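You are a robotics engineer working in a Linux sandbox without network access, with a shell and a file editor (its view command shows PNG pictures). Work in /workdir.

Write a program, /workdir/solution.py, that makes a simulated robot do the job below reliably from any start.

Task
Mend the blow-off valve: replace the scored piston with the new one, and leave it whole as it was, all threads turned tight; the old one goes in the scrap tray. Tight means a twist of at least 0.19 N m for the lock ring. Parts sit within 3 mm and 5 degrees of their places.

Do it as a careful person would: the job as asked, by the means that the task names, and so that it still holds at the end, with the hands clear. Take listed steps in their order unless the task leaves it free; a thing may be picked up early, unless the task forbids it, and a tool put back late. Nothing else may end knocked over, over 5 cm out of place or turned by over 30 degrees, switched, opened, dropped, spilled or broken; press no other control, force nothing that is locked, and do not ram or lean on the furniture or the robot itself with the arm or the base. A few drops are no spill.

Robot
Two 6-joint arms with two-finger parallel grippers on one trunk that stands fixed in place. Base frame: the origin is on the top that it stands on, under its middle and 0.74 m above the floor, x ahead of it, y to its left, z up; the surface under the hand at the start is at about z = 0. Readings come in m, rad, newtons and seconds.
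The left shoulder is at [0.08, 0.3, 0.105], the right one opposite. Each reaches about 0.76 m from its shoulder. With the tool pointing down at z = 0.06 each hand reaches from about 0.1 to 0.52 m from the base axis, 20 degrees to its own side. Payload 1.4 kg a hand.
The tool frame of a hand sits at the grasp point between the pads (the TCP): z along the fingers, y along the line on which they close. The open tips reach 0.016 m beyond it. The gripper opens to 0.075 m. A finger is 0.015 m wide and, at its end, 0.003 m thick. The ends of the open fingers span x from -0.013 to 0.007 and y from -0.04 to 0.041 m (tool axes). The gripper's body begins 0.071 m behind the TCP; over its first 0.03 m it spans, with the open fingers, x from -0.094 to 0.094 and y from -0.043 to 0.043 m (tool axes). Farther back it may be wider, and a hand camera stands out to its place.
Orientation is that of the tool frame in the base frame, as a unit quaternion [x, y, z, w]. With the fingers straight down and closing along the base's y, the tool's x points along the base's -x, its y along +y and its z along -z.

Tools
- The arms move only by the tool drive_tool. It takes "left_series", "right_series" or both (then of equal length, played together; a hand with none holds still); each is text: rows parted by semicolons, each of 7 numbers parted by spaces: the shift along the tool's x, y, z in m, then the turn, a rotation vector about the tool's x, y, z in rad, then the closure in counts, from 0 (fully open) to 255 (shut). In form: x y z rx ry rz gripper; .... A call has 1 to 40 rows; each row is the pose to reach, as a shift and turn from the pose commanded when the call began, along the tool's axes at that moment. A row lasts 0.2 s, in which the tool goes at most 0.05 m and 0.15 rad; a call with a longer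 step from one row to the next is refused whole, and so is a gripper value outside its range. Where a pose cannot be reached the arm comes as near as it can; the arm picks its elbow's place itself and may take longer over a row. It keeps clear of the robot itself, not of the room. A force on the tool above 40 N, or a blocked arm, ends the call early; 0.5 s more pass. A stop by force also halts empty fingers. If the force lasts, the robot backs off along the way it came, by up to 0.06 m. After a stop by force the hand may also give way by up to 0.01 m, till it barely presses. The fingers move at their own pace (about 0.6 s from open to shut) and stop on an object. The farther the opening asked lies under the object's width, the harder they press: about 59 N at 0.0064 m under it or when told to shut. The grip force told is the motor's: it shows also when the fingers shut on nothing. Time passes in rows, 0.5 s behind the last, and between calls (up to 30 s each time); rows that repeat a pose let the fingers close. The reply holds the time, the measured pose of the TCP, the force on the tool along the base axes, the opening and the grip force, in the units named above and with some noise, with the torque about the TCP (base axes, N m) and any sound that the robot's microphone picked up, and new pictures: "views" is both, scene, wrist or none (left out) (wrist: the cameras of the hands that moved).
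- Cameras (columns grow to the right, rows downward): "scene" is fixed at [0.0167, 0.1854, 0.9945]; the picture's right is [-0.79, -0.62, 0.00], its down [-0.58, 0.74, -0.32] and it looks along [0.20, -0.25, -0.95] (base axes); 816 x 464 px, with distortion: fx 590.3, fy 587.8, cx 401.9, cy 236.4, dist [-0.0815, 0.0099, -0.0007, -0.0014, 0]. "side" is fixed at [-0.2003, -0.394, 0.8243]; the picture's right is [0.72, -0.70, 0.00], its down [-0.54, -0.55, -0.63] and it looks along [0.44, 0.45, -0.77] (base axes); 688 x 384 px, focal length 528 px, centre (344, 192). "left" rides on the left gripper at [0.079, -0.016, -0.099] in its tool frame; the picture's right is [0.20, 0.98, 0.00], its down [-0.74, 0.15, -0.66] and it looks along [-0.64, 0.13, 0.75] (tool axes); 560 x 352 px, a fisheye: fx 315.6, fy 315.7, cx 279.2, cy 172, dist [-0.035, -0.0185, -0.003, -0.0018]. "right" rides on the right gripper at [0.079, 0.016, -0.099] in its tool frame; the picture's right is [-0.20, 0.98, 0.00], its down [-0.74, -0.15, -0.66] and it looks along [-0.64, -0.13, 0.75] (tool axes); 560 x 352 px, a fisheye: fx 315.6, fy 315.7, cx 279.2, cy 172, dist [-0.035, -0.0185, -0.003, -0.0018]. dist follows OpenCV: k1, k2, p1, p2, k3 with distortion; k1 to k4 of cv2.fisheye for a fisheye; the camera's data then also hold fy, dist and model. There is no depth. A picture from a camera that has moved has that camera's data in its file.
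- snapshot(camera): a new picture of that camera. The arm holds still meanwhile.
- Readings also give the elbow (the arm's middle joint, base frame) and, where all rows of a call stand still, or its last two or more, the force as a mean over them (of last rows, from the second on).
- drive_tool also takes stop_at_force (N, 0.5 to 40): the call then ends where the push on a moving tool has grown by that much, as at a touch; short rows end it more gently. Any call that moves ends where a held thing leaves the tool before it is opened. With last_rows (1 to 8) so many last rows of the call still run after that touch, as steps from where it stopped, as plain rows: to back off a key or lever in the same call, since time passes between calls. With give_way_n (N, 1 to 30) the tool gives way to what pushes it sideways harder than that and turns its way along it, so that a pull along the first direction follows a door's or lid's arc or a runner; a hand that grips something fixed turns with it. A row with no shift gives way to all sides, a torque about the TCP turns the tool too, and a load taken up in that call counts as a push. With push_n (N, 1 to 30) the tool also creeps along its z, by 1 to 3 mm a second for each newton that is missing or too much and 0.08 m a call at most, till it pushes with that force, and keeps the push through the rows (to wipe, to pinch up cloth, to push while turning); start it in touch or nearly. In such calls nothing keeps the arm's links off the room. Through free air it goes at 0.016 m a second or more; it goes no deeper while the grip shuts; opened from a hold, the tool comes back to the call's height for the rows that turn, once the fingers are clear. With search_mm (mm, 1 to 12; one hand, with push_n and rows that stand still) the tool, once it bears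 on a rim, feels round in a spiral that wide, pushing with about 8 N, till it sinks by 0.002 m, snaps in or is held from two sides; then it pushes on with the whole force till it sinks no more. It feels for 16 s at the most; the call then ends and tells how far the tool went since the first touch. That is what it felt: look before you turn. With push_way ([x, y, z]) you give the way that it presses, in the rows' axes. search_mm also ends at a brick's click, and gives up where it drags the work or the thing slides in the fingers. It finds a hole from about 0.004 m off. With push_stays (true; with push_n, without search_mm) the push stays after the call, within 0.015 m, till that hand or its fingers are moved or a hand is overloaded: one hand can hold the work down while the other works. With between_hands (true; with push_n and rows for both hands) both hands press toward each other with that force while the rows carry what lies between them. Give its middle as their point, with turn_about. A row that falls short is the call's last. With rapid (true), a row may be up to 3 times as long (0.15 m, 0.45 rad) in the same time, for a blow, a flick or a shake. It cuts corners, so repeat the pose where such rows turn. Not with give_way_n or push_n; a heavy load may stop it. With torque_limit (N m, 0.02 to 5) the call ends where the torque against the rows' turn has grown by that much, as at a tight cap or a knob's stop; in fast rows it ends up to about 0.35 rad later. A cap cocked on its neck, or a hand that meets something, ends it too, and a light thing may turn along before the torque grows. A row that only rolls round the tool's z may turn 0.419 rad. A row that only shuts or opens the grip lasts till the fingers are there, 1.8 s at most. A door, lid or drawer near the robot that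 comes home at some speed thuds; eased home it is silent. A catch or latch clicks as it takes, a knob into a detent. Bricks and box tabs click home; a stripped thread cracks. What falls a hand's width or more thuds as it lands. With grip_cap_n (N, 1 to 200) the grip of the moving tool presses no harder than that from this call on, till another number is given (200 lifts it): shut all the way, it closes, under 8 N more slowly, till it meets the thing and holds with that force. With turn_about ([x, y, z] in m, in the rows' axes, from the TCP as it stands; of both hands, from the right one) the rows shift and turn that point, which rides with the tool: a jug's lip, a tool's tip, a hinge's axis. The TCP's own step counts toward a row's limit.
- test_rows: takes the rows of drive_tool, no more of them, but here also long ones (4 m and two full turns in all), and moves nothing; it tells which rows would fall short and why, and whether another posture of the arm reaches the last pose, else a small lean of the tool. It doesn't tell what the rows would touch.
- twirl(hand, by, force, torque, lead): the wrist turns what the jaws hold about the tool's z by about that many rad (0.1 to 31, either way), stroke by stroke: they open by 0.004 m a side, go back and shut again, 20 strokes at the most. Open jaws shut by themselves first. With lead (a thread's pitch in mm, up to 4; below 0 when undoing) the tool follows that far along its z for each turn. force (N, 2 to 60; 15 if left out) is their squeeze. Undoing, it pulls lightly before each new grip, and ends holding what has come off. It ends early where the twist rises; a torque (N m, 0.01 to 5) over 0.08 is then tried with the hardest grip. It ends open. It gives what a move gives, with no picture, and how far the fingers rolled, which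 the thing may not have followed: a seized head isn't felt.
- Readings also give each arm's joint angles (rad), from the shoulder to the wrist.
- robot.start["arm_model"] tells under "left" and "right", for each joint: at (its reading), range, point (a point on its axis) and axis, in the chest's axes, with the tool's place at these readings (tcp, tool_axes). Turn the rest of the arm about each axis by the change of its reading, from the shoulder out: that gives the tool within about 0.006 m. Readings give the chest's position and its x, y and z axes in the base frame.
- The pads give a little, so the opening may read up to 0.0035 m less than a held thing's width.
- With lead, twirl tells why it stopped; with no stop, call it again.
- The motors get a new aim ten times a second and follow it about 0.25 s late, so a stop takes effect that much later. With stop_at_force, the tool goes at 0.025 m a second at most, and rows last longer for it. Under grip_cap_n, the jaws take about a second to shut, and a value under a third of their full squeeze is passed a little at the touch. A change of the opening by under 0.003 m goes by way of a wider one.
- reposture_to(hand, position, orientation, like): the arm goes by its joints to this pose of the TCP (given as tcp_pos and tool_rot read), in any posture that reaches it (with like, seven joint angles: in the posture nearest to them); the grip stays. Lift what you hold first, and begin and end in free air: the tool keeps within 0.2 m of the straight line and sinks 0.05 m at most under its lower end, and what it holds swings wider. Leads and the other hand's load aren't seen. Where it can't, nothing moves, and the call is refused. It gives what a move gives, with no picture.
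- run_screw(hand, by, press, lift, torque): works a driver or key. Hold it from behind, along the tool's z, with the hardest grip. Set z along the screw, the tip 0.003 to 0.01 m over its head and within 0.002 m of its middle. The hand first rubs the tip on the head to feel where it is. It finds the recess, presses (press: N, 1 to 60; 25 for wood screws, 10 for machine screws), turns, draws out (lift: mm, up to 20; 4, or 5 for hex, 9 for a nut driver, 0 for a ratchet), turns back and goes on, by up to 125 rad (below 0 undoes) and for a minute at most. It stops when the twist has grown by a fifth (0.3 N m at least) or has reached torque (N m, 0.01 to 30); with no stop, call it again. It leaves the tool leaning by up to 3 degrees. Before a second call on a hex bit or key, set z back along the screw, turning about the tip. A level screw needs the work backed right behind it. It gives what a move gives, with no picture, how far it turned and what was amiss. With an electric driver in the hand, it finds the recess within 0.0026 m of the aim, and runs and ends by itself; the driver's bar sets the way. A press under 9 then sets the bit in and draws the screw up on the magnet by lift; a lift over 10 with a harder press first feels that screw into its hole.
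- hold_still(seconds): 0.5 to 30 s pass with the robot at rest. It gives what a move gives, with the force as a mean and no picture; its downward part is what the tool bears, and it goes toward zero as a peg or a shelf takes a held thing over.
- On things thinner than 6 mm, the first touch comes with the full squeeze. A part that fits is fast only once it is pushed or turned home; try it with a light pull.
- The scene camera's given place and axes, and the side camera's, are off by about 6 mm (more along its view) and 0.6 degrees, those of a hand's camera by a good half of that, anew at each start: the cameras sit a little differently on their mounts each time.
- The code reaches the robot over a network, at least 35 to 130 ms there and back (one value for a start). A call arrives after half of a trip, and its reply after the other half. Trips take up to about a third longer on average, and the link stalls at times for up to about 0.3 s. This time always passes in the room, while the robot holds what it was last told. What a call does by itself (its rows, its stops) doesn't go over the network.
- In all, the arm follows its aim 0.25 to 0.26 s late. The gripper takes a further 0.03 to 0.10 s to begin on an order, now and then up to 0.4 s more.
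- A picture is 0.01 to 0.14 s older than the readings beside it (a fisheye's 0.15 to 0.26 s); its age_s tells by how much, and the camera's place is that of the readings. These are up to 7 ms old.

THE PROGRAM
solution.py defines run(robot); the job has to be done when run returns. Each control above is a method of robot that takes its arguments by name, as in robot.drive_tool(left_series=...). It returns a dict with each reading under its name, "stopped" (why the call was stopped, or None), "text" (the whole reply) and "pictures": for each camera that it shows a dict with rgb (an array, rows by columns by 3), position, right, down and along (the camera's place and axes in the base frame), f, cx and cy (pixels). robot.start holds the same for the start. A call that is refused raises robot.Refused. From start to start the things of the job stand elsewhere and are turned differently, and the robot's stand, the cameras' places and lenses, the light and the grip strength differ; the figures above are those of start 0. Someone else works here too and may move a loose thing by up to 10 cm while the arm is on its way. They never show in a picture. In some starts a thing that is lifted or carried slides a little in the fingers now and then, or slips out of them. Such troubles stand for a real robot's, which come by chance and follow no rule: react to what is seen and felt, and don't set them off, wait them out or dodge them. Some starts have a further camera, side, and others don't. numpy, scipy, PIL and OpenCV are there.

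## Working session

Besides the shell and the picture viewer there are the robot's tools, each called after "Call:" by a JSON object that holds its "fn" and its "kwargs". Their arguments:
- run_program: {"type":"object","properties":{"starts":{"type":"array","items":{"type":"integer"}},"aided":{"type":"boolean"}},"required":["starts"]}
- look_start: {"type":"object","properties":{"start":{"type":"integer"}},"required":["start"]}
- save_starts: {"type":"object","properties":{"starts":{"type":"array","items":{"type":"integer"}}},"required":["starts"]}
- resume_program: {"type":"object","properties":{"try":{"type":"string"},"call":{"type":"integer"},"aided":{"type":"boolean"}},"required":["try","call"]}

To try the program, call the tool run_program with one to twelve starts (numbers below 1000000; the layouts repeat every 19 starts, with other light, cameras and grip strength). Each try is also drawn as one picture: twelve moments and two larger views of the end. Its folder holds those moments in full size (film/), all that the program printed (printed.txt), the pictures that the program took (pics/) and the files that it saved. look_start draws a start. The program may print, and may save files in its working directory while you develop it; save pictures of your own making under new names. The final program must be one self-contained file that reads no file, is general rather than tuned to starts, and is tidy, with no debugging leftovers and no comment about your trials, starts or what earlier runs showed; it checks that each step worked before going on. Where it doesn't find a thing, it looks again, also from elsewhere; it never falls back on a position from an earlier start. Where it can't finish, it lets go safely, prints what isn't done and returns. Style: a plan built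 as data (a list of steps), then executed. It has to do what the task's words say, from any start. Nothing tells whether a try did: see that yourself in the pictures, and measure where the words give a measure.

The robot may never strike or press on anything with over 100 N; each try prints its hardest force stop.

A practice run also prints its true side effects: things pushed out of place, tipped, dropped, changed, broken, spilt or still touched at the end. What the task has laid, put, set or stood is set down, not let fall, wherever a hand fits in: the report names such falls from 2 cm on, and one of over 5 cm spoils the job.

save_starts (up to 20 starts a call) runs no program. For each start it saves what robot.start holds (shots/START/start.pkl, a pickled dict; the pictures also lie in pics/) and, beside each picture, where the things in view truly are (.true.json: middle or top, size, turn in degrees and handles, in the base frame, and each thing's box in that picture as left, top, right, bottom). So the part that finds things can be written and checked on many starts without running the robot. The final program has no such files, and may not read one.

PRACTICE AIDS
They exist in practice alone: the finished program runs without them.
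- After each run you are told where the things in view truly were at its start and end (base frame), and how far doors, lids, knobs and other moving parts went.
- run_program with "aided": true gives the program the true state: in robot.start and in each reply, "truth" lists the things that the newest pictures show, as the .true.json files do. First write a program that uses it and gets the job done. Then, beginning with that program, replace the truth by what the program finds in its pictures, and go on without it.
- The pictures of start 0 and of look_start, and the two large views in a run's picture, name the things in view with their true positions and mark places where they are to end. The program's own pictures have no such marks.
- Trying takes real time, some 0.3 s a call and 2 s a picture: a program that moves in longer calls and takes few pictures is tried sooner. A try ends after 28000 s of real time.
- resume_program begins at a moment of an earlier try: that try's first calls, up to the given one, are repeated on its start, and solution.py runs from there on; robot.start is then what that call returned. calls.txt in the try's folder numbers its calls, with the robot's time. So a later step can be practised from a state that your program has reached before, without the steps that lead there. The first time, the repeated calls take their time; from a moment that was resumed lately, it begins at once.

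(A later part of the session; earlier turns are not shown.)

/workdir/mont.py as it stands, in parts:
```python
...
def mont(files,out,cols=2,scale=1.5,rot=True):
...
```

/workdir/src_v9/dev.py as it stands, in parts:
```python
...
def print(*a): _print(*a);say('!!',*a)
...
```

View /workdir/runs/034_start3006/film.png

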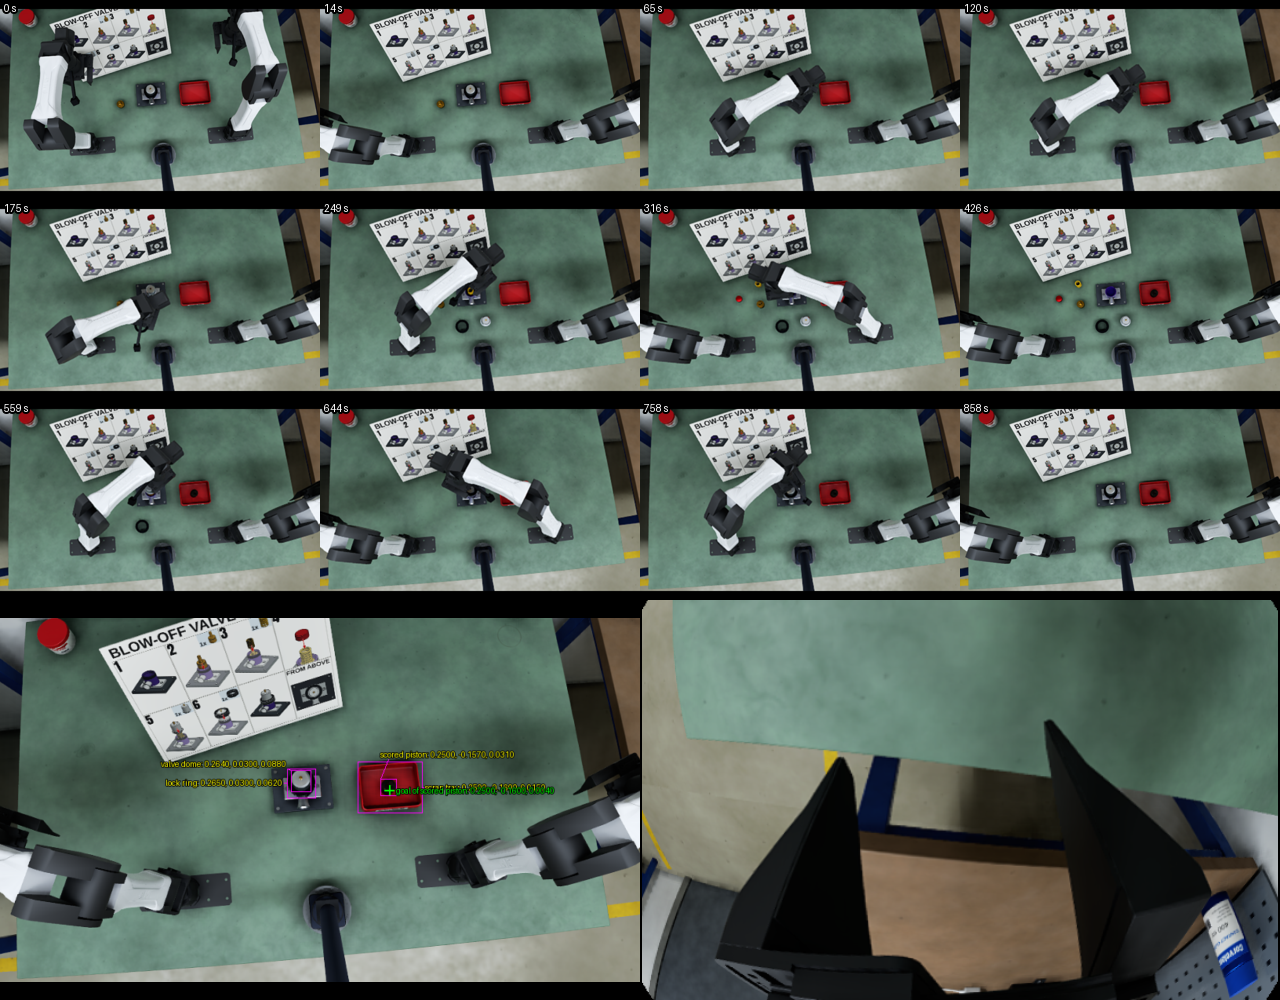

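```bash
cd /workdir && sed -n 1,5p runs/034_start3006/calls.txt | cut -c1-250; grep -n "left the tool" runs/034_start3006/calls.txt | cut -c1-300; grep -n "left the tool" runs/034_start3010/calls.txt | cut -c1-300; cat mont.py; ls runs/034_start3006/pics | grep png | tr '\n' ' '
```

```text
1 1.2 s drive_tool
2 5.9 s drive_tool
3 7.7 s drive_tool
4 12.3 s drive_tool
5 12.4 s snapshot
import sys,cv2,numpy as np,glob,os
def mont(files,out,cols=2,scale=1.5,rot=True):
    ims=[]
    for f in files:
        im=cv2.imread(f) if isinstance(f,str) else f
        if isinstance(f,str) and rot and ('left' in f or 'right' in f): im=im[::-1,::-1].copy()
        im=cv2.resize(im,(int(560*scale),int(352*scale)),interpolation=cv2.INTER_CUBIC)
        if isinstance(f,str): cv2.putText(im,os.path.basename(f)[:-4],(5,20),0,0.6,(0,255,255),2)
        ims.append(im)
    while len(ims)%cols: ims.append(ims[0]*0)
    cv2.imwrite(out,np.vstack([np.hstack(ims[i:i+cols]) for i in range(0,len(ims),cols)]))
if __name__=='__main__':
    d=sys.argv[1]; cols=int(sys.argv[2]); sc=float(sys.argv[3])
    fs=[]
    for p in sys.argv[4:]: fs+=sorted(glob.glob(f'{d}/pics/{p}*.png'))
    mont(fs,'v/m.png',cols,sc)
000_left.png 000_right.png 000_scene.png 000_side.png 007_scene.png 008_scene.png 009_scene.png 010_scene.png 014_left.png 015_left.png 017_left.png 020_left.png 022_left.png 026_left.png 028_left.png 031_left.png 041_left.png 051_left.png 061_left.png 071_left.png 081_left.png 091_left.png 096_left.png 098_left.png 101_left.png 107_left.png 111_left.png 113_left.png 115_left.png 118_left.png 120_left.png 128_left.png 131_left.png 134_left.png 136_left.png 138_left.png 140_left.png 148_left.png 152_left.png 154_left.png 156_left.png 158_left.png 160_left.png 163_left.png 170_left.png 176_right.png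 177_right.png 180_right.png 182_right.png 184_right.png 187_right.png 190_right.png 192_right.png 194_right.png 202_left.png 209_right.png 211_right.png 213_right.png 216_right.png 218_right.png 224_right.png 229_left.png 232_left.png 234_left.png 236_left.png 238_left.png 243_scene.png 244_scene.png 247_left.png 250_left.png 252_left.png 254_left.png 256_left.png 260_left.png 262_left.png 264_left.png 266_left.png 270_left.png 274_left.png 278_left.png 281_left.png 283_left.png 285_left.png 288_left.png 291_left.png 293_left.png 295_left.png 300_left.png 303_left.png 306_left.png 308_left.png 310_left.png 313_left.png 316_left.png 318_left.png 322_left.png 325_left.png 328_left.png 330_left.png 332_left.png 335_left.png 338_left.png 340_left.png 343_left.png 345_left.png 348_left.png 351_left.png 355_left.png 358_left.png 362_left.png 364_left.png 366_left.png 371_scene.png 372_scene.png 376_right.png 379_right.png 381_right.png 383_right.png 386_right.png 388_right.png 391_right.png 393_right.png 398_right.png 402_right.png 409_left.png 411_left.png 413_left.png 429_left.png 445_left.png 461_left.png 476_left.png 492_left.png 507_left.png 524_left.png 
```

```bash
cd /workdir && cat src/f_job.py
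```

```text
# ---------------------------------------------------------------- the job

CRUISE = 0.155
SWING = 1.4                 # half a stroke on the lock ring
SQUEEZE = 35
INSET = 0.0015              # a part is gripped this far toward the broad side of the fingers
RISING, TIGHT, AT_STOP = 0.22, 0.3, 0.55        # twist as read, with the joints' friction in it (N m)
BACK, FORTH = -0.72, 0.78   # the hand's utmost leans close to the table
LEANS = (0, -0.15, 0.3, 0.55, FORTH)
FAIR = 0.3

Stance = namedtuple("Stance", "score yaw lean")


def gripping(part, T, yaw, lean=0.0):
    """The hand's pose for gripping a part that rests at T: upright, on its side or upside down."""
    height, inset = [(part.grip, INSET + 0.0085 * np.sin(lean)), (max(0.02, part.girth / 2 + 0.006), 0.015 * np.sin(lean)),
                     (0.02, 0.0085 * np.sin(lean))][quarters(T)]
    return downward(part.foot(T) + height * UP - inset * heading(yaw), yaw, lean)


def straightened(T):
    """The hand come upright. From a forward lean it turns about its body, which draws the tips back."""
    yaw = yaw_of(T)
    return downward(T[:3, 3] - 0.12 * max(np.arcsin(T[:3, 2] @ heading(yaw)), 0) * heading(yaw), yaw)


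def overlooking(point, yaw, lean):
    """The hand's pose for a first look at a part that is to be gripped so."""
    return straightened(downward(point - 0.015 * heading(yaw) + 0.11 * UP, yaw, lean))


def opening(width):
    return min(OPEN, width + 0.022)


def grips(hand, T, leans=(0,)):
    """The yaws and leans at which a hand may grip a part that rests at T."""
    yaws = top_way(T) + np.array([0, np.pi]) if quarters(T) == 1 else hand.bearing(T[:3, 3]) + np.linspace(-1.8, 1.8, 13)
    return [(yaw, lean) for lean in leans for yaw in yaws]


def righting_grips(hand, T):
    """The grips from which a fallen part can be given a quarter turn toward upright."""
    return [(top_way(T), BACK), (top_way(T) + np.pi, FORTH)] if quarters(T) == 1 else grips(hand, T, (BACK, FORTH))


class Job:
    def __init__(self, robot):
        self.link = Link(robot)
        self.hands = [Hand(self.link, name) for name in ("left", "right")]
        self.bench = Bench([hand.base for hand in self.hands])
        self.hand = self.main = self.held = self.hold = self.gripped = None
        self.trained, self.spots = set(), {}

    # ---- getting about

    def travel(self, target, but=()):
        """Up to the cruising height, round the arm's base by the clearest arc, and down to the target."""
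        hand = self.hand
        height = max(CRUISE, self.bench.top + 0.012 + self.overhang)

        def polar(T):
            bearing = hand.bearing(T[:3, 3])
            return np.array([hand.radius(T), bearing, wrap(yaw_of(T) - bearing)])

        def arc(limit):
            a, b = polar(straightened(hand.T)), polar(target)
            corners = [a, np.r_[np.clip(a[0], 0.17, limit), a[1:]], np.r_[np.clip(b[0], 0.17, limit), b[1:]], b]
            steps = [p + (q - p) * t for p, q in zip(corners, corners[1:])
                     for t in np.linspace(0, 1, 1 + int(np.ceil(abs((q - p) / [0.03, 0.1, 0.14]).max())))[1:]]
            return [downward(hand.base + r * heading(bearing) + height * UP, bearing + roll) for r, bearing, roll in [a, *steps]]

        path = max((arc(limit) for limit in (1, 0.32, 0.28, 0.24, 0.2)),
                   key=lambda path: min(self.bench.clearance(hand.hull(path, hand.width), but), 0.02))
        hand.settle(*path, target, within=0.004)

    def rise(self, z):
        self.hand.follow([at_height(self.hand.T, z)], step=0.012)

    def park(self):
        hand = self.hand
        if hand is not None:
            self.travel(downward(hand.base + 0.24 * heading(1.2 * hand.side) + CRUISE * UP, 1.2 * hand.side))
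            self.hand = None

    def switch(self, hand):
        if hand is not self.hand:
            self.park()
            self.hand = hand

    def use(self, hand):
        self.switch(hand)
        if hand.name not in self.trained:
            self.train()

    def stance(self, hand, point, width, choices, poses, but, lift=0.03):
        """The best choice of yaw and lean for work over a point; `poses` gives the hand's lowest poses
        for a choice. Its score is 1 at most; below 0 it cannot be done."""
        bearing, best = hand.bearing(point), Stance(-99.0, 0.0, 0.0)
        least = min(abs(lean) for _, lean in choices)
        for cost, yaw, lean in sorted((0.1 * abs(wrap(yaw - bearing)) + 0.4 * np.sqrt(abs(lean) - least), yaw, lean)
                                      for yaw, lean in choices):
            if best.score < 1 - cost:
                low, high = poses(yaw, lean), overlooking(point, yaw, lean)
                room = self.bench.clearance(hand.hull([*low, *(shifted(T, lift * UP) for T in low), high], opening(width)), but)
                slack = min(hand.slack(hand.joints_for(T)).min() for T in low)
                ease = min(1, room / 0.02, slack / 0.1)
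                score = ease - cost * abs(ease)
                if score > best.score:
                    allowed = score < -1 or all(map(hand.reaches, [*low, high] if lean > 0.1 else low))
                    best = max(best, Stance(score if allowed else -1.0, yaw, lean))
        return best

    def stance_at(self, hand, part, T, choices=None, but=(), lift=0.03):
        """The best way for a hand to grip a part that rests at T."""
        return self.stance(hand, part.foot(T), part.span(T), choices or grips(hand, T),
                           lambda yaw, lean: [gripping(part, T, yaw, lean)], [part, *but], lift)

    def stance_at_valve(self, hand, part):
        return self.stance_at(hand, part, self.bench.on_valve(part), but=["valve"], lift=part.gates[0] - part.home)

    def stance_down(self, point, but=()):
        """The best way to set the held part down. If it is to lie, it must lie well for being stood up."""
        hand, part, tilt = self.hand, self.held, self.tilt

        def poses(yaw, _):
            T, lean = part.resting(point, yaw, tilt), BACK if tilt > 0 else FORTH
            return [T @ inv(self.hold)] + [gripping(part, T, yaw, lean), overlooking(point, yaw, lean)] * (quarters(T) == 1)

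        return self.stance(hand, point, hand.width, grips(hand, pose(point), [self.lean - tilt]), poses, but)

    def best_hand(self, part, point, but=()):
        """The hand that does best both at the valve and at a point, and how well."""
        scores = [min(self.stance_at_valve(hand, part).score, self.stance_at(hand, part, pose(point), but=but).score) for hand in self.hands]
        return max(zip(self.hands, scores), key=lambda pair: pair[1] + 0.2 * (pair[0] is self.hand))

    def free_spot(self, hands):
        """The place nearest the valve where the held part can be set down and these hands can get at it.
        A part that has to be set down again gets another place."""
        bench, part = self.bench, self.held
        grid = np.array([[x, y, 0] for x in np.arange(0.08, 0.45, 0.015) for y in np.arange(-0.55, 0.55, 0.015)])
        room = np.min([block.distance(grid) for block in bench.obstacles()], 0) - part.radius
        cost = norm(grid - bench.axis, axis=1) + 6 * np.maximum(0.065 - room, 0)
        for hand in hands:
            cost += 4 * np.maximum(abs(norm(grid - hand.base, axis=1) - 0.265) - 0.075, 0)
        for spot in self.spots.setdefault(part, []):
            cost += 0.12 * (norm(grid - spot, axis=1) < 0.04)
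        order = [i for i in np.argsort(cost) if room[i] > 0.02][:40]
        for least in 0.85, 0.5, 0.1:
            for i in order:
                if all(self.stance_at(h, part, pose(grid[i])).score > least for h in hands) and self.stance_down(grid[i]).score > least - 0.15:
                    self.spots[part].append(grid[i])
                    return grid[i]
        if len(hands) > 1:
            return self.free_spot([self.hand])
        raise Trouble(f"there is no room for the {part.name}")

    # ---- seeing

    def overview(self):
        return self.bench.aligned(squared_up(self.link.picture("scene"), self.bench.bases))

    def views(self):
        """Pictures of the bench: from the fixed cameras, then again and from the hands as these go all round their reach."""
        self.park()
        yield self.overview()
        yield self.bench.aligned(self.link.picture("side")) if "side" in self.link.state["pictures"] else self.overview()
        for hand in self.hands:
            self.switch(hand)
            for bearing, roll in (0.6, 0), (0, 0), (-0.6, 0), (-1.2, 0), (-1.0, -0.9), (-0.2, -1.5), (-0.8, 1.5):
                self.travel(downward(hand.base + 0.2 * heading(bearing * hand.side) + CRUISE * UP, (bearing + roll) * hand.side))
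                yield self.overview()
                yield hand.look()

    def search(self, name, find, skip=0):
        for view in islice(self.views(), skip, None):
            found = find(view)
            if found is not None:
                return found
        raise Trouble(f"the {name} is nowhere to be seen")

    def locate(self, part):
        """Finds a part that is not in the fingers: in its place on the valve, or on the table."""
        bench = self.bench
        bench.loose.pop(part, None)
        if part in bench.stack or self.hand is not None and norm(self.hand.T[:2, 3] - bench.axis[:2]) < 0.06:
            self.use(self.main)
            self.travel(downward(bench.axis + CRUISE * UP, self.stance_at_valve(self.hand, part).yaw), ["valve"])
            view = self.look()
            bench.stack = [other for other in bench.stack if other is not part]
            if self.lift_of(part, view) is not None:
                bench.stack.append(part)
                return
        misses = bench.strayed.setdefault(part, [])
        bench.loose[part] = self.search(part.name, lambda view: bench.seek(view, part), skip=len(misses[2:]))

    def train(self):
        """Learns where a hand truly is by looking at the valve from several sides."""
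        hand, point = self.hand, self.bench.axis
        bearing, mounted, fixes = hand.bearing(point), False, 0
        hand.jaws(OPEN)
        for back, roll, z in (0.08, 0, 0.155), (0.075, 0.9, 0.14), (0.075, -0.9, 0.14), (0.05, 0, 0.155):
            target = downward(point - back * heading(bearing + roll) + z * UP, bearing + roll)
            if fixes and self.bench.clearance(hand.hull([target], OPEN)) < 0.015:
                continue
            self.travel(target)
            mounted = mounted or hand.find_mount()
            fixes += self.look(must=False) is not None
        if not fixes:
            raise Mishap(f"the {hand.name} hand's camera does not find the valve")
        self.trained.add(hand.name)

    def look(self, must=True):
        """A hand's picture at the valve; it corrects the hand's pose and that of what it holds."""
        hand, bench = self.hand, self.bench
        for _ in range(2):
            view = hand.look()
            others = bench.bodies()
            if self.held:
                self.check_hold(view)
                others.append((self.held.shape, hand.T @ self.hold))
            T, support = find_nearby(view, bench.shape, bench.valve, others, () if hand.name in self.trained else (0.04, 0.08))
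            if support > 0.5:
                hand.fix(bench.valve @ inv(T) @ hand.T)
                return view.placed(hand.T @ hand.mount)
        if must:
            raise Mishap("the valve is not where it should be")
        return None

    def check_hold(self, view):
        """The first picture of a grip tells how far ahead the part sits, later ones whether it has slid."""
        view = view.placed(self.hand.mount)
        others = [(shape, inv(self.hand.T) @ T) for shape, T in [(BODY, self.bench.valve), *self.bench.bodies()]]
        if self.gripped is None:
            T, support, _ = fit_shape(view, self.held.shape, self.hold, [0.003, 0.001, 0.001, 0.01, 0.02, 1e-3], others)
            self.gripped = self.hold = T if support > 0.65 else self.hold
            return
        T, support = find_hold(view, self.held, self.gripped, others)
        if support > 0.5 and norm(gap(T, self.gripped)[:3]) > 0.004:
            self.gripped = self.hold = T
        elif support > 0.65:
            self.hold = T

    @property
    def lean(self):
        """How far the fingers lean against what they hold."""
        return np.arctan2(-self.hold[0, 2], -self.hold[2, 2])

    @property
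    def tilt(self):
        """The tilt at which the held part is set down: as nearly upright as the hand can lean."""
        left = np.sign(self.lean) * ((abs(self.lean) + 0.5) // (np.pi / 2)) * np.pi / 2
        return self.lean - np.clip(self.lean - left, BACK, FORTH)

    @property
    def overhang(self):
        """How far the held part reaches below the upright hand's grasp point."""
        return self.hold[2, 3] + self.held.depth(self.lean) if self.held else 0.0

    @property
    def slid(self):
        return self.hold[2, 3] - self.held.grip > 0.005 or abs(self.lean) > 5 * DEG

    def lift_of(self, part, view):
        """How far above its place on the valve a part is seen to sit; None if it does not sit there."""
        bench = self.bench
        others = [(BODY, bench.valve), *bench.bodies(but=part)]
        T, support, _ = max((fit_shape(view, part.shape, bench.on_valve(part, lift), [0.001, 0.001, 0.003, 0.03, 0.03, 1e-3], others)
                             for lift in (0, 0.004)), key=lambda fit: fit[1])
        miss = gap(T, bench.on_valve(part))
        seen = support > 0.55 and coloured(view, tints(view)[part.tint], part, T)[0] > part.fill / 2
        if seen and norm(miss[:2]) < 0.003 and tilt_of(T) < 4 * DEG and -0.004 < miss[2] < part.rest + 0.003:
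            return miss[2]
        return None

    def check_tray(self, view):
        """The scored piston, held or not, must be over the middle of the tray."""
        hand, bench = self.hand, self.bench
        T = hand.T @ self.hold if self.held else bench.loose[OLD_PISTON]
        tray, support, _ = fit_shape(view, TRAY, bench.tray, [0.01, 0.01, 0.003, 0.01, 0.01, 0.05], [(PISTON, T)], reach=30)
        if support < 0.55 or norm(tray[:2, 3] - OLD_PISTON.foot(T)[:2]) > 0.025:
            bench.tray = at_height(tray, 0) if support > 0.55 else self.search("scrap tray", find_tray)
            self.switch(hand)
            raise Mishap("the scrap tray is not where it should be")

    def line_up(self, target, within):
        """Brings the hand to a pose at the valve, by sight. `target` gives the pose after each look."""
        for _ in range(3):
            self.hand.settle(target(), within=1.5 * within, step=0.012)
            self.look()
            miss = gap(target(), self.hand.T)
            if norm(miss[:2]) < within and abs(miss[2]) < 2 * within:
                break

    # ---- gripping and letting go

    def grip(self, part, T):
        """Shuts the fingers on a part that rests at T."""
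        hand = self.hand
        hand.jaws(0, grip_cap_n=SQUEEZE)
        if not -0.004 < hand.width - part.span(T) < 0.002:
            raise Mishap(f"the fingers did not close on the {part.name}")
        self.held, self.hold, self.gripped = part, inv(hand.T) @ T, None
        self.hold = pose(self.hold[:3, 3] * [1, 0, 1], turn([0, self.lean, 0]) @ UPRIGHT)

    def release(self):
        self.held = None
        self.hand.jaws(opening(self.hand.width))

    def placing(self, point, yaw, tilt=0.0):
        """The hand's pose that puts the held part on a point."""
        return self.held.resting(point, yaw, tilt) @ inv(self.hold)

    def touch_down(self, target):
        """Lowers the hand to the target, or as far as it takes for what it holds to bear on something.
        The soft arm presses by a few newtons only. Returns how far above the target the hand has stopped."""
        hand, floor = self.hand, target[2, 3] - 0.005
        for _ in range(14):
            z = hand.T[2, 3]
            goal = max(z - 0.011, min(floor, z - 0.005))
            hand.follow([at_height(target, goal)], step=0.004, jiggle=True)
            if hand.T[2, 3] > goal + 0.003 and z - hand.T[2, 3] < (0.001 if hand.T[2, 3] > target[2, 3] + 0.002 else 1):
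                break
        return hand.T[2, 3] - target[2, 3]

    def ease(self, target):
        """Takes the push off, so that the hand stays where it is when it lets go."""
        self.hand.follow([at_height(target, self.hand.T[2, 3] - 0.002)])

    # ---- at the table

    def pick_up(self, part, hand, choices):
        """Tells whether it did: it leaves a part that turns out to rest otherwise than was thought."""
        self.use(hand)
        bench = self.bench
        planned = T = bench.loose[part]
        stance = self.stance_at(hand, part, T, choices)
        self.travel(overlooking(part.foot(T), stance.yaw, stance.lean))
        hand.jaws(opening(part.span(T)))
        for look in range(6):
            T = bench.spot(hand.look(), part, T, close=look > 0)
            if T[:3, 2] @ planned[:3, 2] < 0.96:
                return False
            target = gripping(part, T, stance.yaw + wrap(top_way(T) - top_way(planned)) * (quarters(T) == 1), stance.lean)
            miss, hover = gap(target, hand.T), part.top(T) + 0.025
            if norm(miss[:3]) < 0.002:
                break
            if norm(miss[:2]) > 0.005:
                self.rise(max(hand.T[2, 3], hover))
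                target = at_height(target, hover)
            hand.settle(target, step=0.012)
        self.grip(part, part.settled(T))
        del bench.loose[part]
        self.check_hold(hand.look())
        self.rise(hand.T[2, 3] + 0.025)
        return True

    def set_down(self, point, in_tray=False):
        hand, part, bench = self.hand, self.held, self.bench
        but = ["tray"] * in_tray
        _, yaw, lean = self.stance_down(point, but)

        def above(z):
            return self.placing(point + z * UP, yaw, self.tilt)

        self.travel(above(0.04), but)
        view = hand.look()
        self.check_hold(view)
        if in_tray:
            self.check_tray(view)
        hand.follow([above(0.006)], step=0.008)
        if self.touch_down(above(0)) > 0.008:
            self.check_hold(hand.look())
            if self.touch_down(above(0)) > 0.008:
                raise Mishap(f"something is in the way of the {part.name}")
        self.ease(above(0))
        T = bench.loose[part] = part.settled(hand.T @ self.hold)
        self.release()
        hand.follow([at_height(hand.T, part.top(T) + 0.03), overlooking(point, yaw, lean)], step=0.012)
        view = hand.look()
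        if not quarters(bench.spot(view, part, T)):
            bench.strayed.pop(part, None)
        if in_tray:
            self.check_tray(view)

    # ---- at the valve

    def take_off(self, part, hand):
        self.use(hand)
        bench = self.bench
        yaw = hand.bearing(bench.axis) - SWING if part is RING else self.stance_at_valve(hand, part).yaw
        self.travel(gripping(part, pose(bench.axis + (part.gates[0] + 0.005) * UP), yaw), ["valve"])
        hand.jaws(opening(part.width))
        view = self.look()
        if part is RING:
            self.unscrew(part, self.ring_lift(view))
        else:
            self.line_up(lambda: gripping(part, bench.on_valve(part), yaw), 0.0012)
            self.grip(part, bench.on_valve(part))
        bench.stack.remove(part)
        self.look()
        yaw = yaw_of(hand.T)
        hand.follow([self.placing(bench.axis + (part.gates[0] + 0.008) * UP, yaw)], step=0.005)
        self.look()
        if self.slid:
            self.lower_in(part, yaw)
            raise Mishap(f"the {part.name} slid in the fingers")

    def lower_in(self, part, yaw):
        """Lowers the held part into its place, feeling round for it if need be, and lets go."""
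        hand, bench = self.hand, self.bench
        for z in part.gates:
            if z < (hand.T @ self.hold)[2, 3] + 0.004:
                self.line_up(lambda: self.placing(bench.axis + z * UP, yaw), 0.0008)
        for radius in 0, 0.002, 0.004:
            seated = self.placing(bench.axis + (part.home + part.rest) * UP, yaw)
            if radius:
                hand.follow([shifted(at_height(seated, hand.T[2, 3] - 0.005), radius * heading(a)) for a in np.arange(17) * np.pi / 8])
            self.touch_down(seated)
            self.look()
            if (hand.T @ self.hold)[2, 3] < part.home + part.rest + 0.0022:
                break
        else:
            raise Mishap(f"the {part.name} does not go into its place")
        self.ease(seated)
        self.release()
        bench.stack.append(part)
        self.rise(part.home + part.height + 0.03)
        if self.lift_of(part, self.look()) is None:
            raise Mishap(f"the {part.name} does not sit in its place")

    def ring_lift(self, view):
        return np.clip(self.lift_of(RING, view) or 0, 0, RING.rest)

    def on_ring(self, roll, lift):
        return gripping(RING, self.bench.on_valve(RING, lift), self.hand.bearing(self.bench.axis) + roll)

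    def regrip_ring(self, roll, lift):
        """Swings the open hand round to a roll and grips the ring."""
        now = wrap(yaw_of(self.hand.T) - self.hand.bearing(self.bench.axis))
        if abs(now - roll) > 0.5:
            self.hand.follow([self.on_ring(r, lift + 0.002) for r in np.linspace(now, roll, 22)])
        self.line_up(lambda: self.on_ring(roll, lift), 0.0012)
        self.grip(RING, self.bench.on_valve(RING, lift))

    def unscrew(self, ring, lift):
        """Turns the ring stroke by stroke, till it comes along with a light pull."""
        hand, gain = self.hand, PITCH * SWING / np.pi
        for _ in range(16):
            self.regrip_ring(-SWING, lift)
            hand.follow([self.on_ring(SWING * (2 * t - 1), lift + gain * t) for t in np.linspace(0, 1, 22)[1:]])
            lift = min(lift + gain, ring.rest)
            low = hand.T[2, 3]
            hand.follow([self.on_ring(SWING, lift + 0.016)], step=0.004)
            if hand.T[2, 3] - low > 0.005:
                return
            hand.follow([self.on_ring(SWING, lift)], step=0.008)
            self.release()
        raise Trouble("the lock ring does not come off")

    def tighten(self, ring, lift):
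        """Turns the ring down in short steps, and shorter ones once the twist rises, till it is at its stop.
        Returns the last twist."""
        hand, twists = self.hand, [0.0]
        for _ in range(16):
            self.regrip_ring(SWING, lift)
            roll, floor = SWING, hand.T[2, 3] - ring.home - ring.grip - 0.003
            while roll > 0.01 - SWING:
                steps = np.array([0.07] if max(twists[-2:]) > RISING else [0.14, 0.28])
                hand.follow([self.on_ring(r, floor) for r in roll - steps])
                roll -= steps[-1]
                twists.append(hand.reading("ft_torque")[2])
                if twists[-1] > AT_STOP and twists[-2] > RISING or min(twists[-8:]) > TIGHT:
                    self.release()
                    return twists[-1]
            lift = max(0, lift - PITCH * SWING / np.pi)
            self.release()
        raise Mishap("the lock ring does not come tight")

    # ---- the steps of the plan

    def survey(self, new_part):
        """Takes both arms out of the way and finds the valve, the tray, the leaflet and the new part."""
        bench = self.bench
        for hand in self.hands:
            self.hand, T = hand, hand.T
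            hand.follow([shifted(T, (0.22 - hand.radius(T)) * heading(hand.bearing(T[:3, 3])) + 0.02 * UP)])
            self.park()
        bench.valve = self.search("valve", find_valve)
        bench.leaflet = next(filter(None, map(find_leaflet, islice(self.views(), 2))), None)
        bench.tray = self.search("scrap tray", find_tray)
        self.main = min(self.hands, key=lambda hand: norm(hand.base - bench.axis))
        self.locate(new_part)

    def lay_aside(self, part):
        if part in self.bench.stack:
            self.take_off(part, self.main)
        elif part in self.bench.strayed:
            self.fetch(part, self.main)
        if self.held:
            self.set_down(self.free_spot([self.main]))

    def scrap(self, part):
        if self.bench.in_tray(part):
            return
        point = self.bench.tray[:3, 3] + TRAY_FLOOR * UP
        hand, score = self.best_hand(part, point, ["tray"])
        if part in self.bench.stack and score > FAIR:
            self.take_off(part, hand)
        else:
            if part in self.bench.stack:
                self.lay_aside(part)
            self.fetch(part, max(self.hands, key=lambda hand: self.stance_at(hand, part, pose(point), but=["tray"]).score))
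        self.set_down(point, in_tray=True)

    def fetch(self, part, hand):
        """Picks a part up with this hand, fingers upright. If it has fallen over or stands badly
        for that, it is first turned or moved, by whichever hand gets at it best."""

        def best(options):
            scored = [(self.stance_at(h, part, T, choices).score, h, choices) for h, choices in options]
            return max(scored, key=lambda option: option[0] * (1.3 if option[1] is hand else 1))

        for patience in range(8, 0, -1):
            T = self.bench.loose[part]
            score, mover, choices = best([(h, righting_grips(h, T)) for h in self.hands] if quarters(T) else [(hand, grips(hand, T))])
            if score < FAIR and patience > 3:
                other = best([(h, grips(h, T, LEANS)) for h in self.hands])
                if other[0] > 1.5 * score:
                    score, mover, choices = other
            if self.pick_up(part, mover, choices):
                if mover is hand and abs(self.lean) < 0.1:
                    return
                self.set_down(self.free_spot({mover, hand}))
        raise Mishap(f"the {part.name} will not stand where it can be picked up")

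    def put_on(self, part):
        bench = self.bench
        if part not in bench.stack:
            hand, score = self.best_hand(part, part.foot(bench.loose[part]))
            self.fetch(part, hand if score > FAIR else self.main)
            yaw = self.stance_at_valve(self.hand, part).yaw
            self.travel(self.placing(bench.axis + (part.gates[0] + 0.012) * UP, yaw), ["valve"])
            self.look()
            if self.slid:
                raise Mishap(f"the {part.name} slid in the fingers")
            self.lower_in(part, yaw)

    def screw_on(self, ring):
        self.put_on(ring)
        self.use(self.main)
        self.travel(self.on_ring(SWING, 0.075), ["valve"])
        self.hand.jaws(OPEN)
        twist = self.tighten(ring, self.ring_lift(self.look()))
        self.rise(CRUISE)
        lift = self.lift_of(ring, self.look())
        if lift is None or lift > 0.002:
            self.lay_aside(ring)
            raise Mishap("the lock ring was not home")
        print(f"The lock ring is home, at a twist of {twist:.2f} N m as read.")

    def withdraw(self, _):
        self.park()

    # ---- after a mishap

    def free_hand(self):
        """Stands what the hand carries on a free spot, or else just opens it. Tells if it stood something."""
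        hand = self.hand
        if self.held and self.held not in self.bench.stack and not hand.empty:
            self.rise(max(hand.T[2, 3], self.bench.top + 0.012 + self.overhang))
            self.set_down(self.free_spot([hand]))
            return True
        if hand is not None and hand.closure == 255:
            self.held = None
            hand.jaws(max(hand.width + 0.015, 0.035))
        return False

    def recover(self, part):
        """Gets the part standing or finds it. If it fell, it may have knocked the tray."""
        if self.main is not None and not self.free_hand():
            self.locate(part)
            tray = find_tray(next(self.views())) if part in self.bench.loose else None
            if tray is not None:
                self.bench.tray = tray


PLAN = [
    ("survey", NEW_PISTON),
    ("lay_aside", RING),
    ("lay_aside", DOME),
    ("lay_aside", SEAT),
    ("lay_aside", SPRING),
    ("scrap", OLD_PISTON),
    ("put_on", NEW_PISTON),
    ("put_on", SPRING),
    ("put_on", SEAT),
    ("put_on", DOME),
    ("screw_on", RING),
    ("withdraw", RING),
]
ATTEMPTS = 8


def carry_out(job, action, part):
    for attempt in range(ATTEMPTS):
        try:
            if attempt:
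                job.recover(part)
            return getattr(job, action)(part)
        except Mishap as mishap:
            print(f"{action} ({part.name}): {mishap}")
    raise Trouble(f"{ATTEMPTS} attempts failed")


def run(robot):
    job = Job(robot)
    for index, step in enumerate(PLAN):
        try:
            carry_out(job, *step)
        except Exception as trouble:
            print(f"Giving up: {trouble}. Not done:", ", ".join(f"{action} ({part.name})" for action, part in PLAN[index:]))
            for tidy in job.free_hand, job.free_hand, job.park:
                try:
                    tidy()
                except Exception as trouble:
                    print(f"While letting go: {trouble}")
            return
    print("The valve is whole again with the new piston; the scored one is in the scrap tray.")
```

```bash
cd /workdir && python3 mont.py runs/034_start3006 4 0.8 218 224 229 232 236 238 243 244 256 260 262 264 266 270 274 278 281 283 285 288 && cp v/m.png v/m1.png && python3 mont.py runs/034_start3006 4 0.8 308 310 330 332 351 355 358 362 364 366 371 372 376 386 393 398 402 409 492 524 && cp v/m.png v/m2.png
```

```text
(no output)
```

View /workdir/v/m1.png

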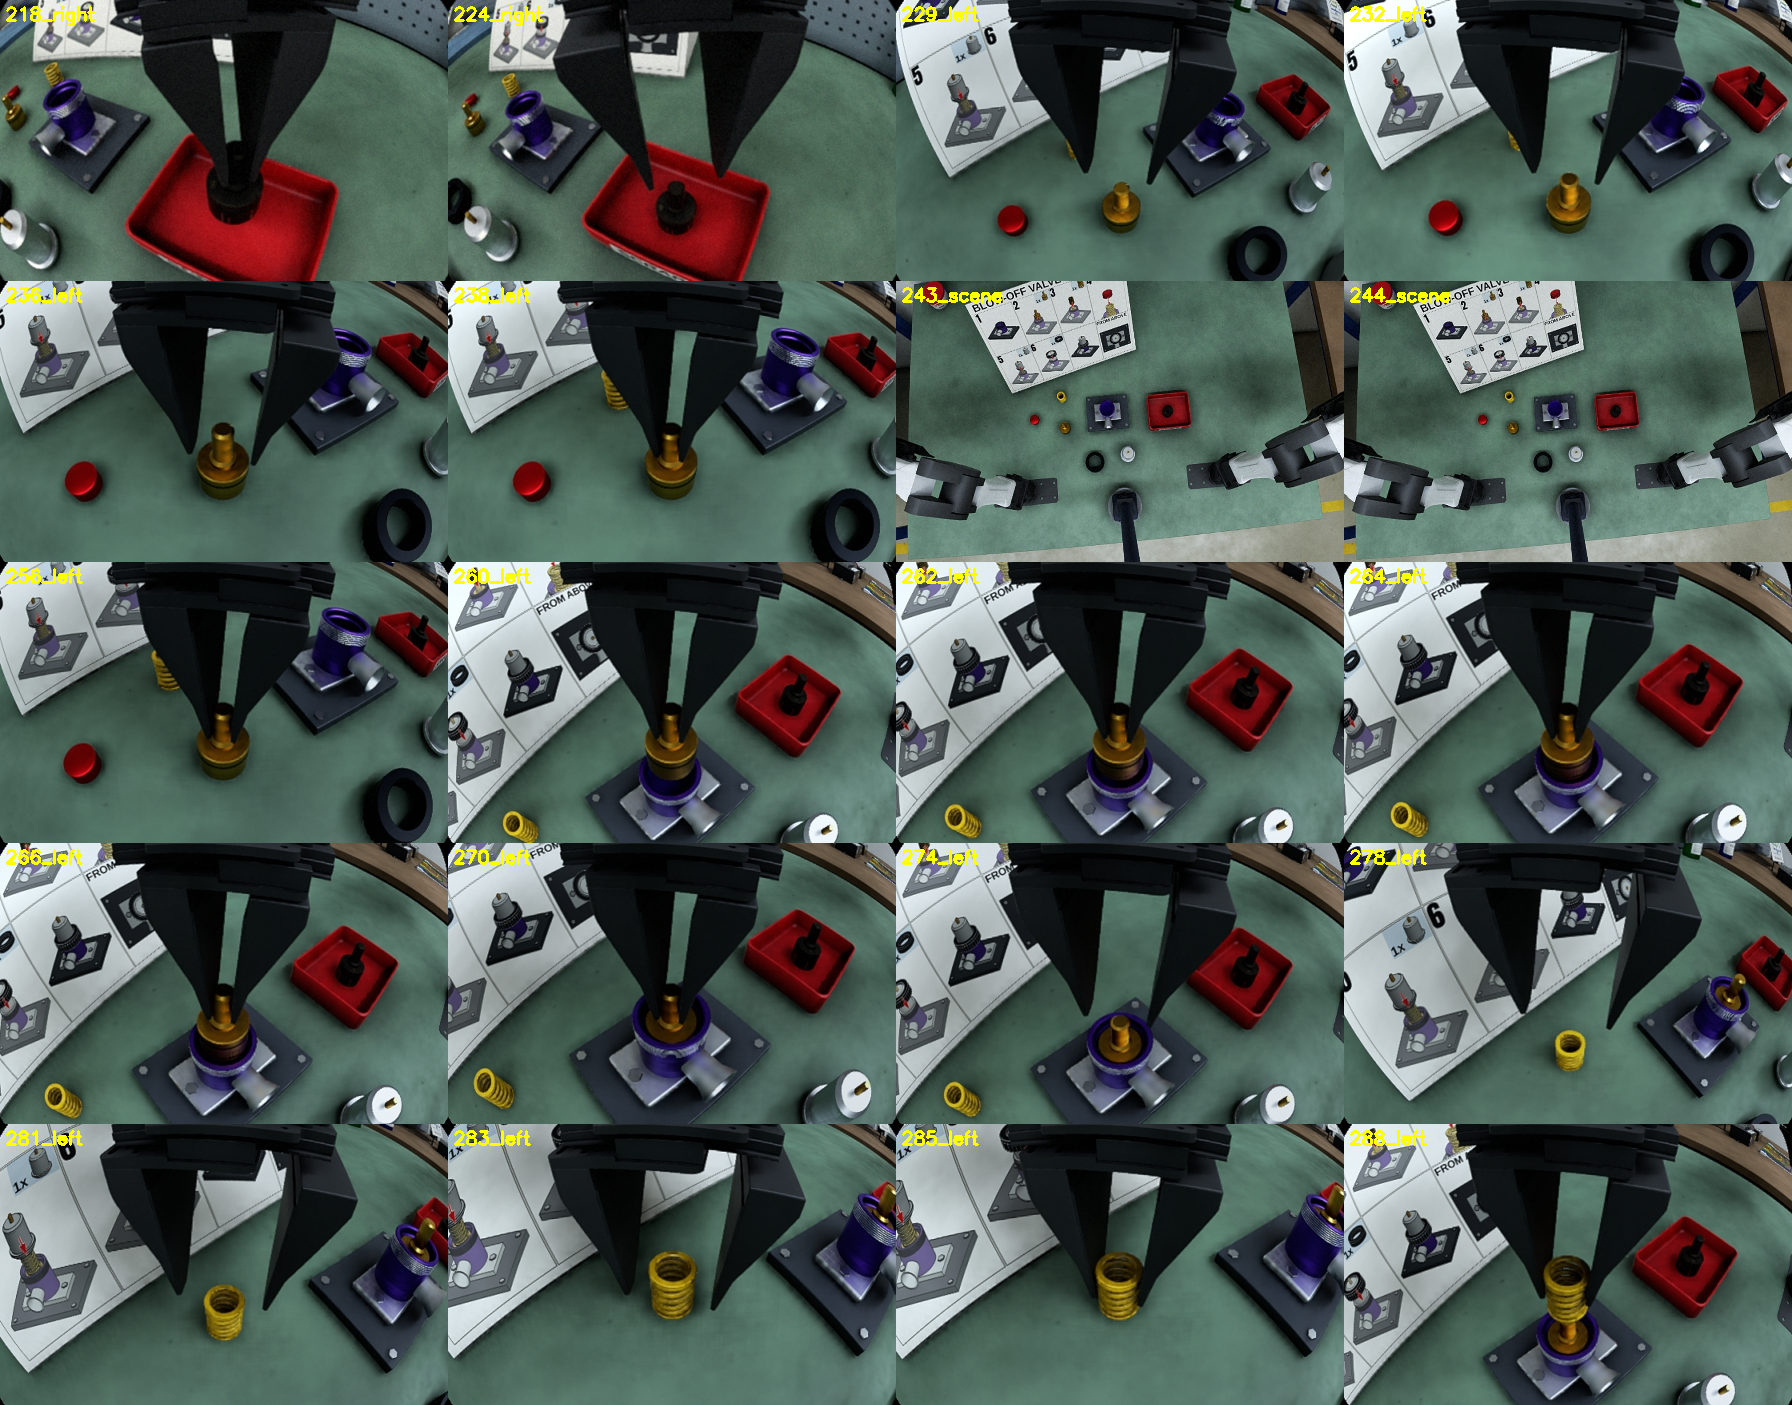

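View /workdir/v/m2.png

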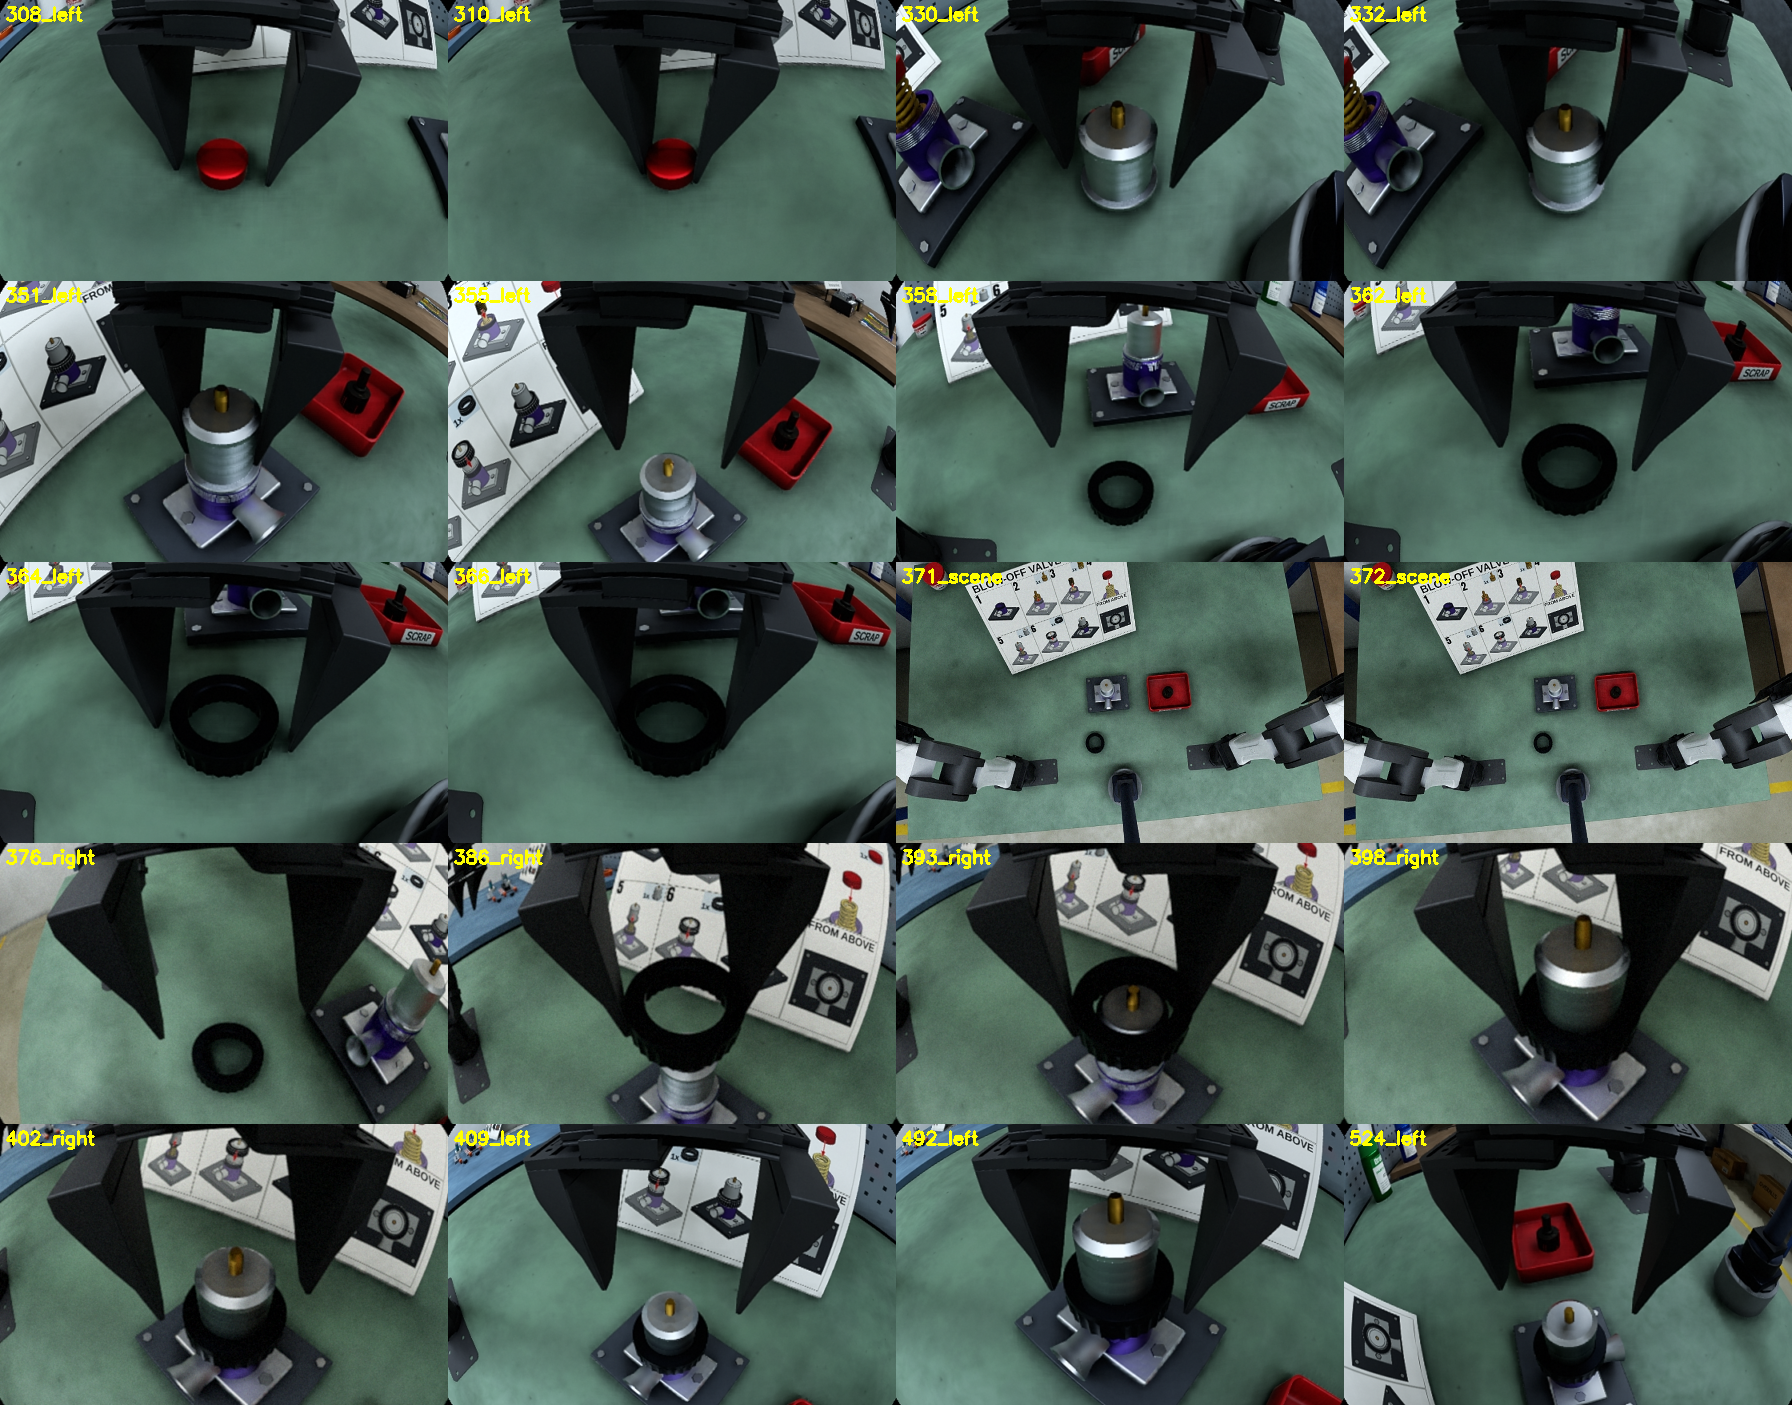

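```bash
cd /workdir && cat > chk.py <<'E'
"""contact sheet: for each run, every picture as a thumbnail within a range"""
import sys,glob,cv2,numpy as np,os
d=sys.argv[1]; lo,hi=int(sys.argv[2]),int(sys.argv[3]); cols=int(sys.argv[4]) if len(sys.argv)>4 else 6
from mont import mont
fs=[f for f in sorted(glob.glob(d+'/pics/*.png')) if lo<=int(os.path.basename(f)[:3])<=hi]
mont(fs,sys.argv[5] if len(sys.argv)>5 else 'v/m.png',cols,3.0/cols)
print(len(fs))
E
python3 chk.py runs/034_start3006 182 218 4 v/m1.png; ls runs/034_start3010/pics | grep png | tr '\n' ' ' | sed 's/.png//g'
```

```text
12
000_left 000_right 000_scene 000_side 007_scene 008_scene 009_scene 010_scene 014_left 015_left 017_left 020_left 022_left 026_left 028_left 031_left 041_left 051_left 061_left 071_left 081_left 091_left 096_left 098_left 101_left 109_left 112_left 114_left 117_left 119_left 121_left 124_left 131_left 135_left 137_left 139_left 141_left 144_left 150_left 154_left 156_left 158_left 160_left 163_left 170_left 174_left 176_left 178_left 182_left 186_left 188_left 190_left 192_left 195_left 201_left 204_left 208_left 210_left 212_left 215_left 217_left 220_left 222_left 224_left 229_left 233_left 237_left 240_left 242_left 244_left 247_left 249_left 252_left 254_left 256_left 258_left 262_left 265_left 269_left 271_left 273_left 276_left 278_left 282_left 285_left 287_left 291_left 294_left 297_left 299_left 301_left 305_left 307_left 309_left 311_left 313_left 316_left 320_left 324_left 327_left 329_left 331_left 334_left 336_left 338_left 340_left 342_left 345_left 347_left 352_left 356_left 359_left 361_left 377_left 393_left 409_left 424_left 440_left 456_left 471_left 
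```

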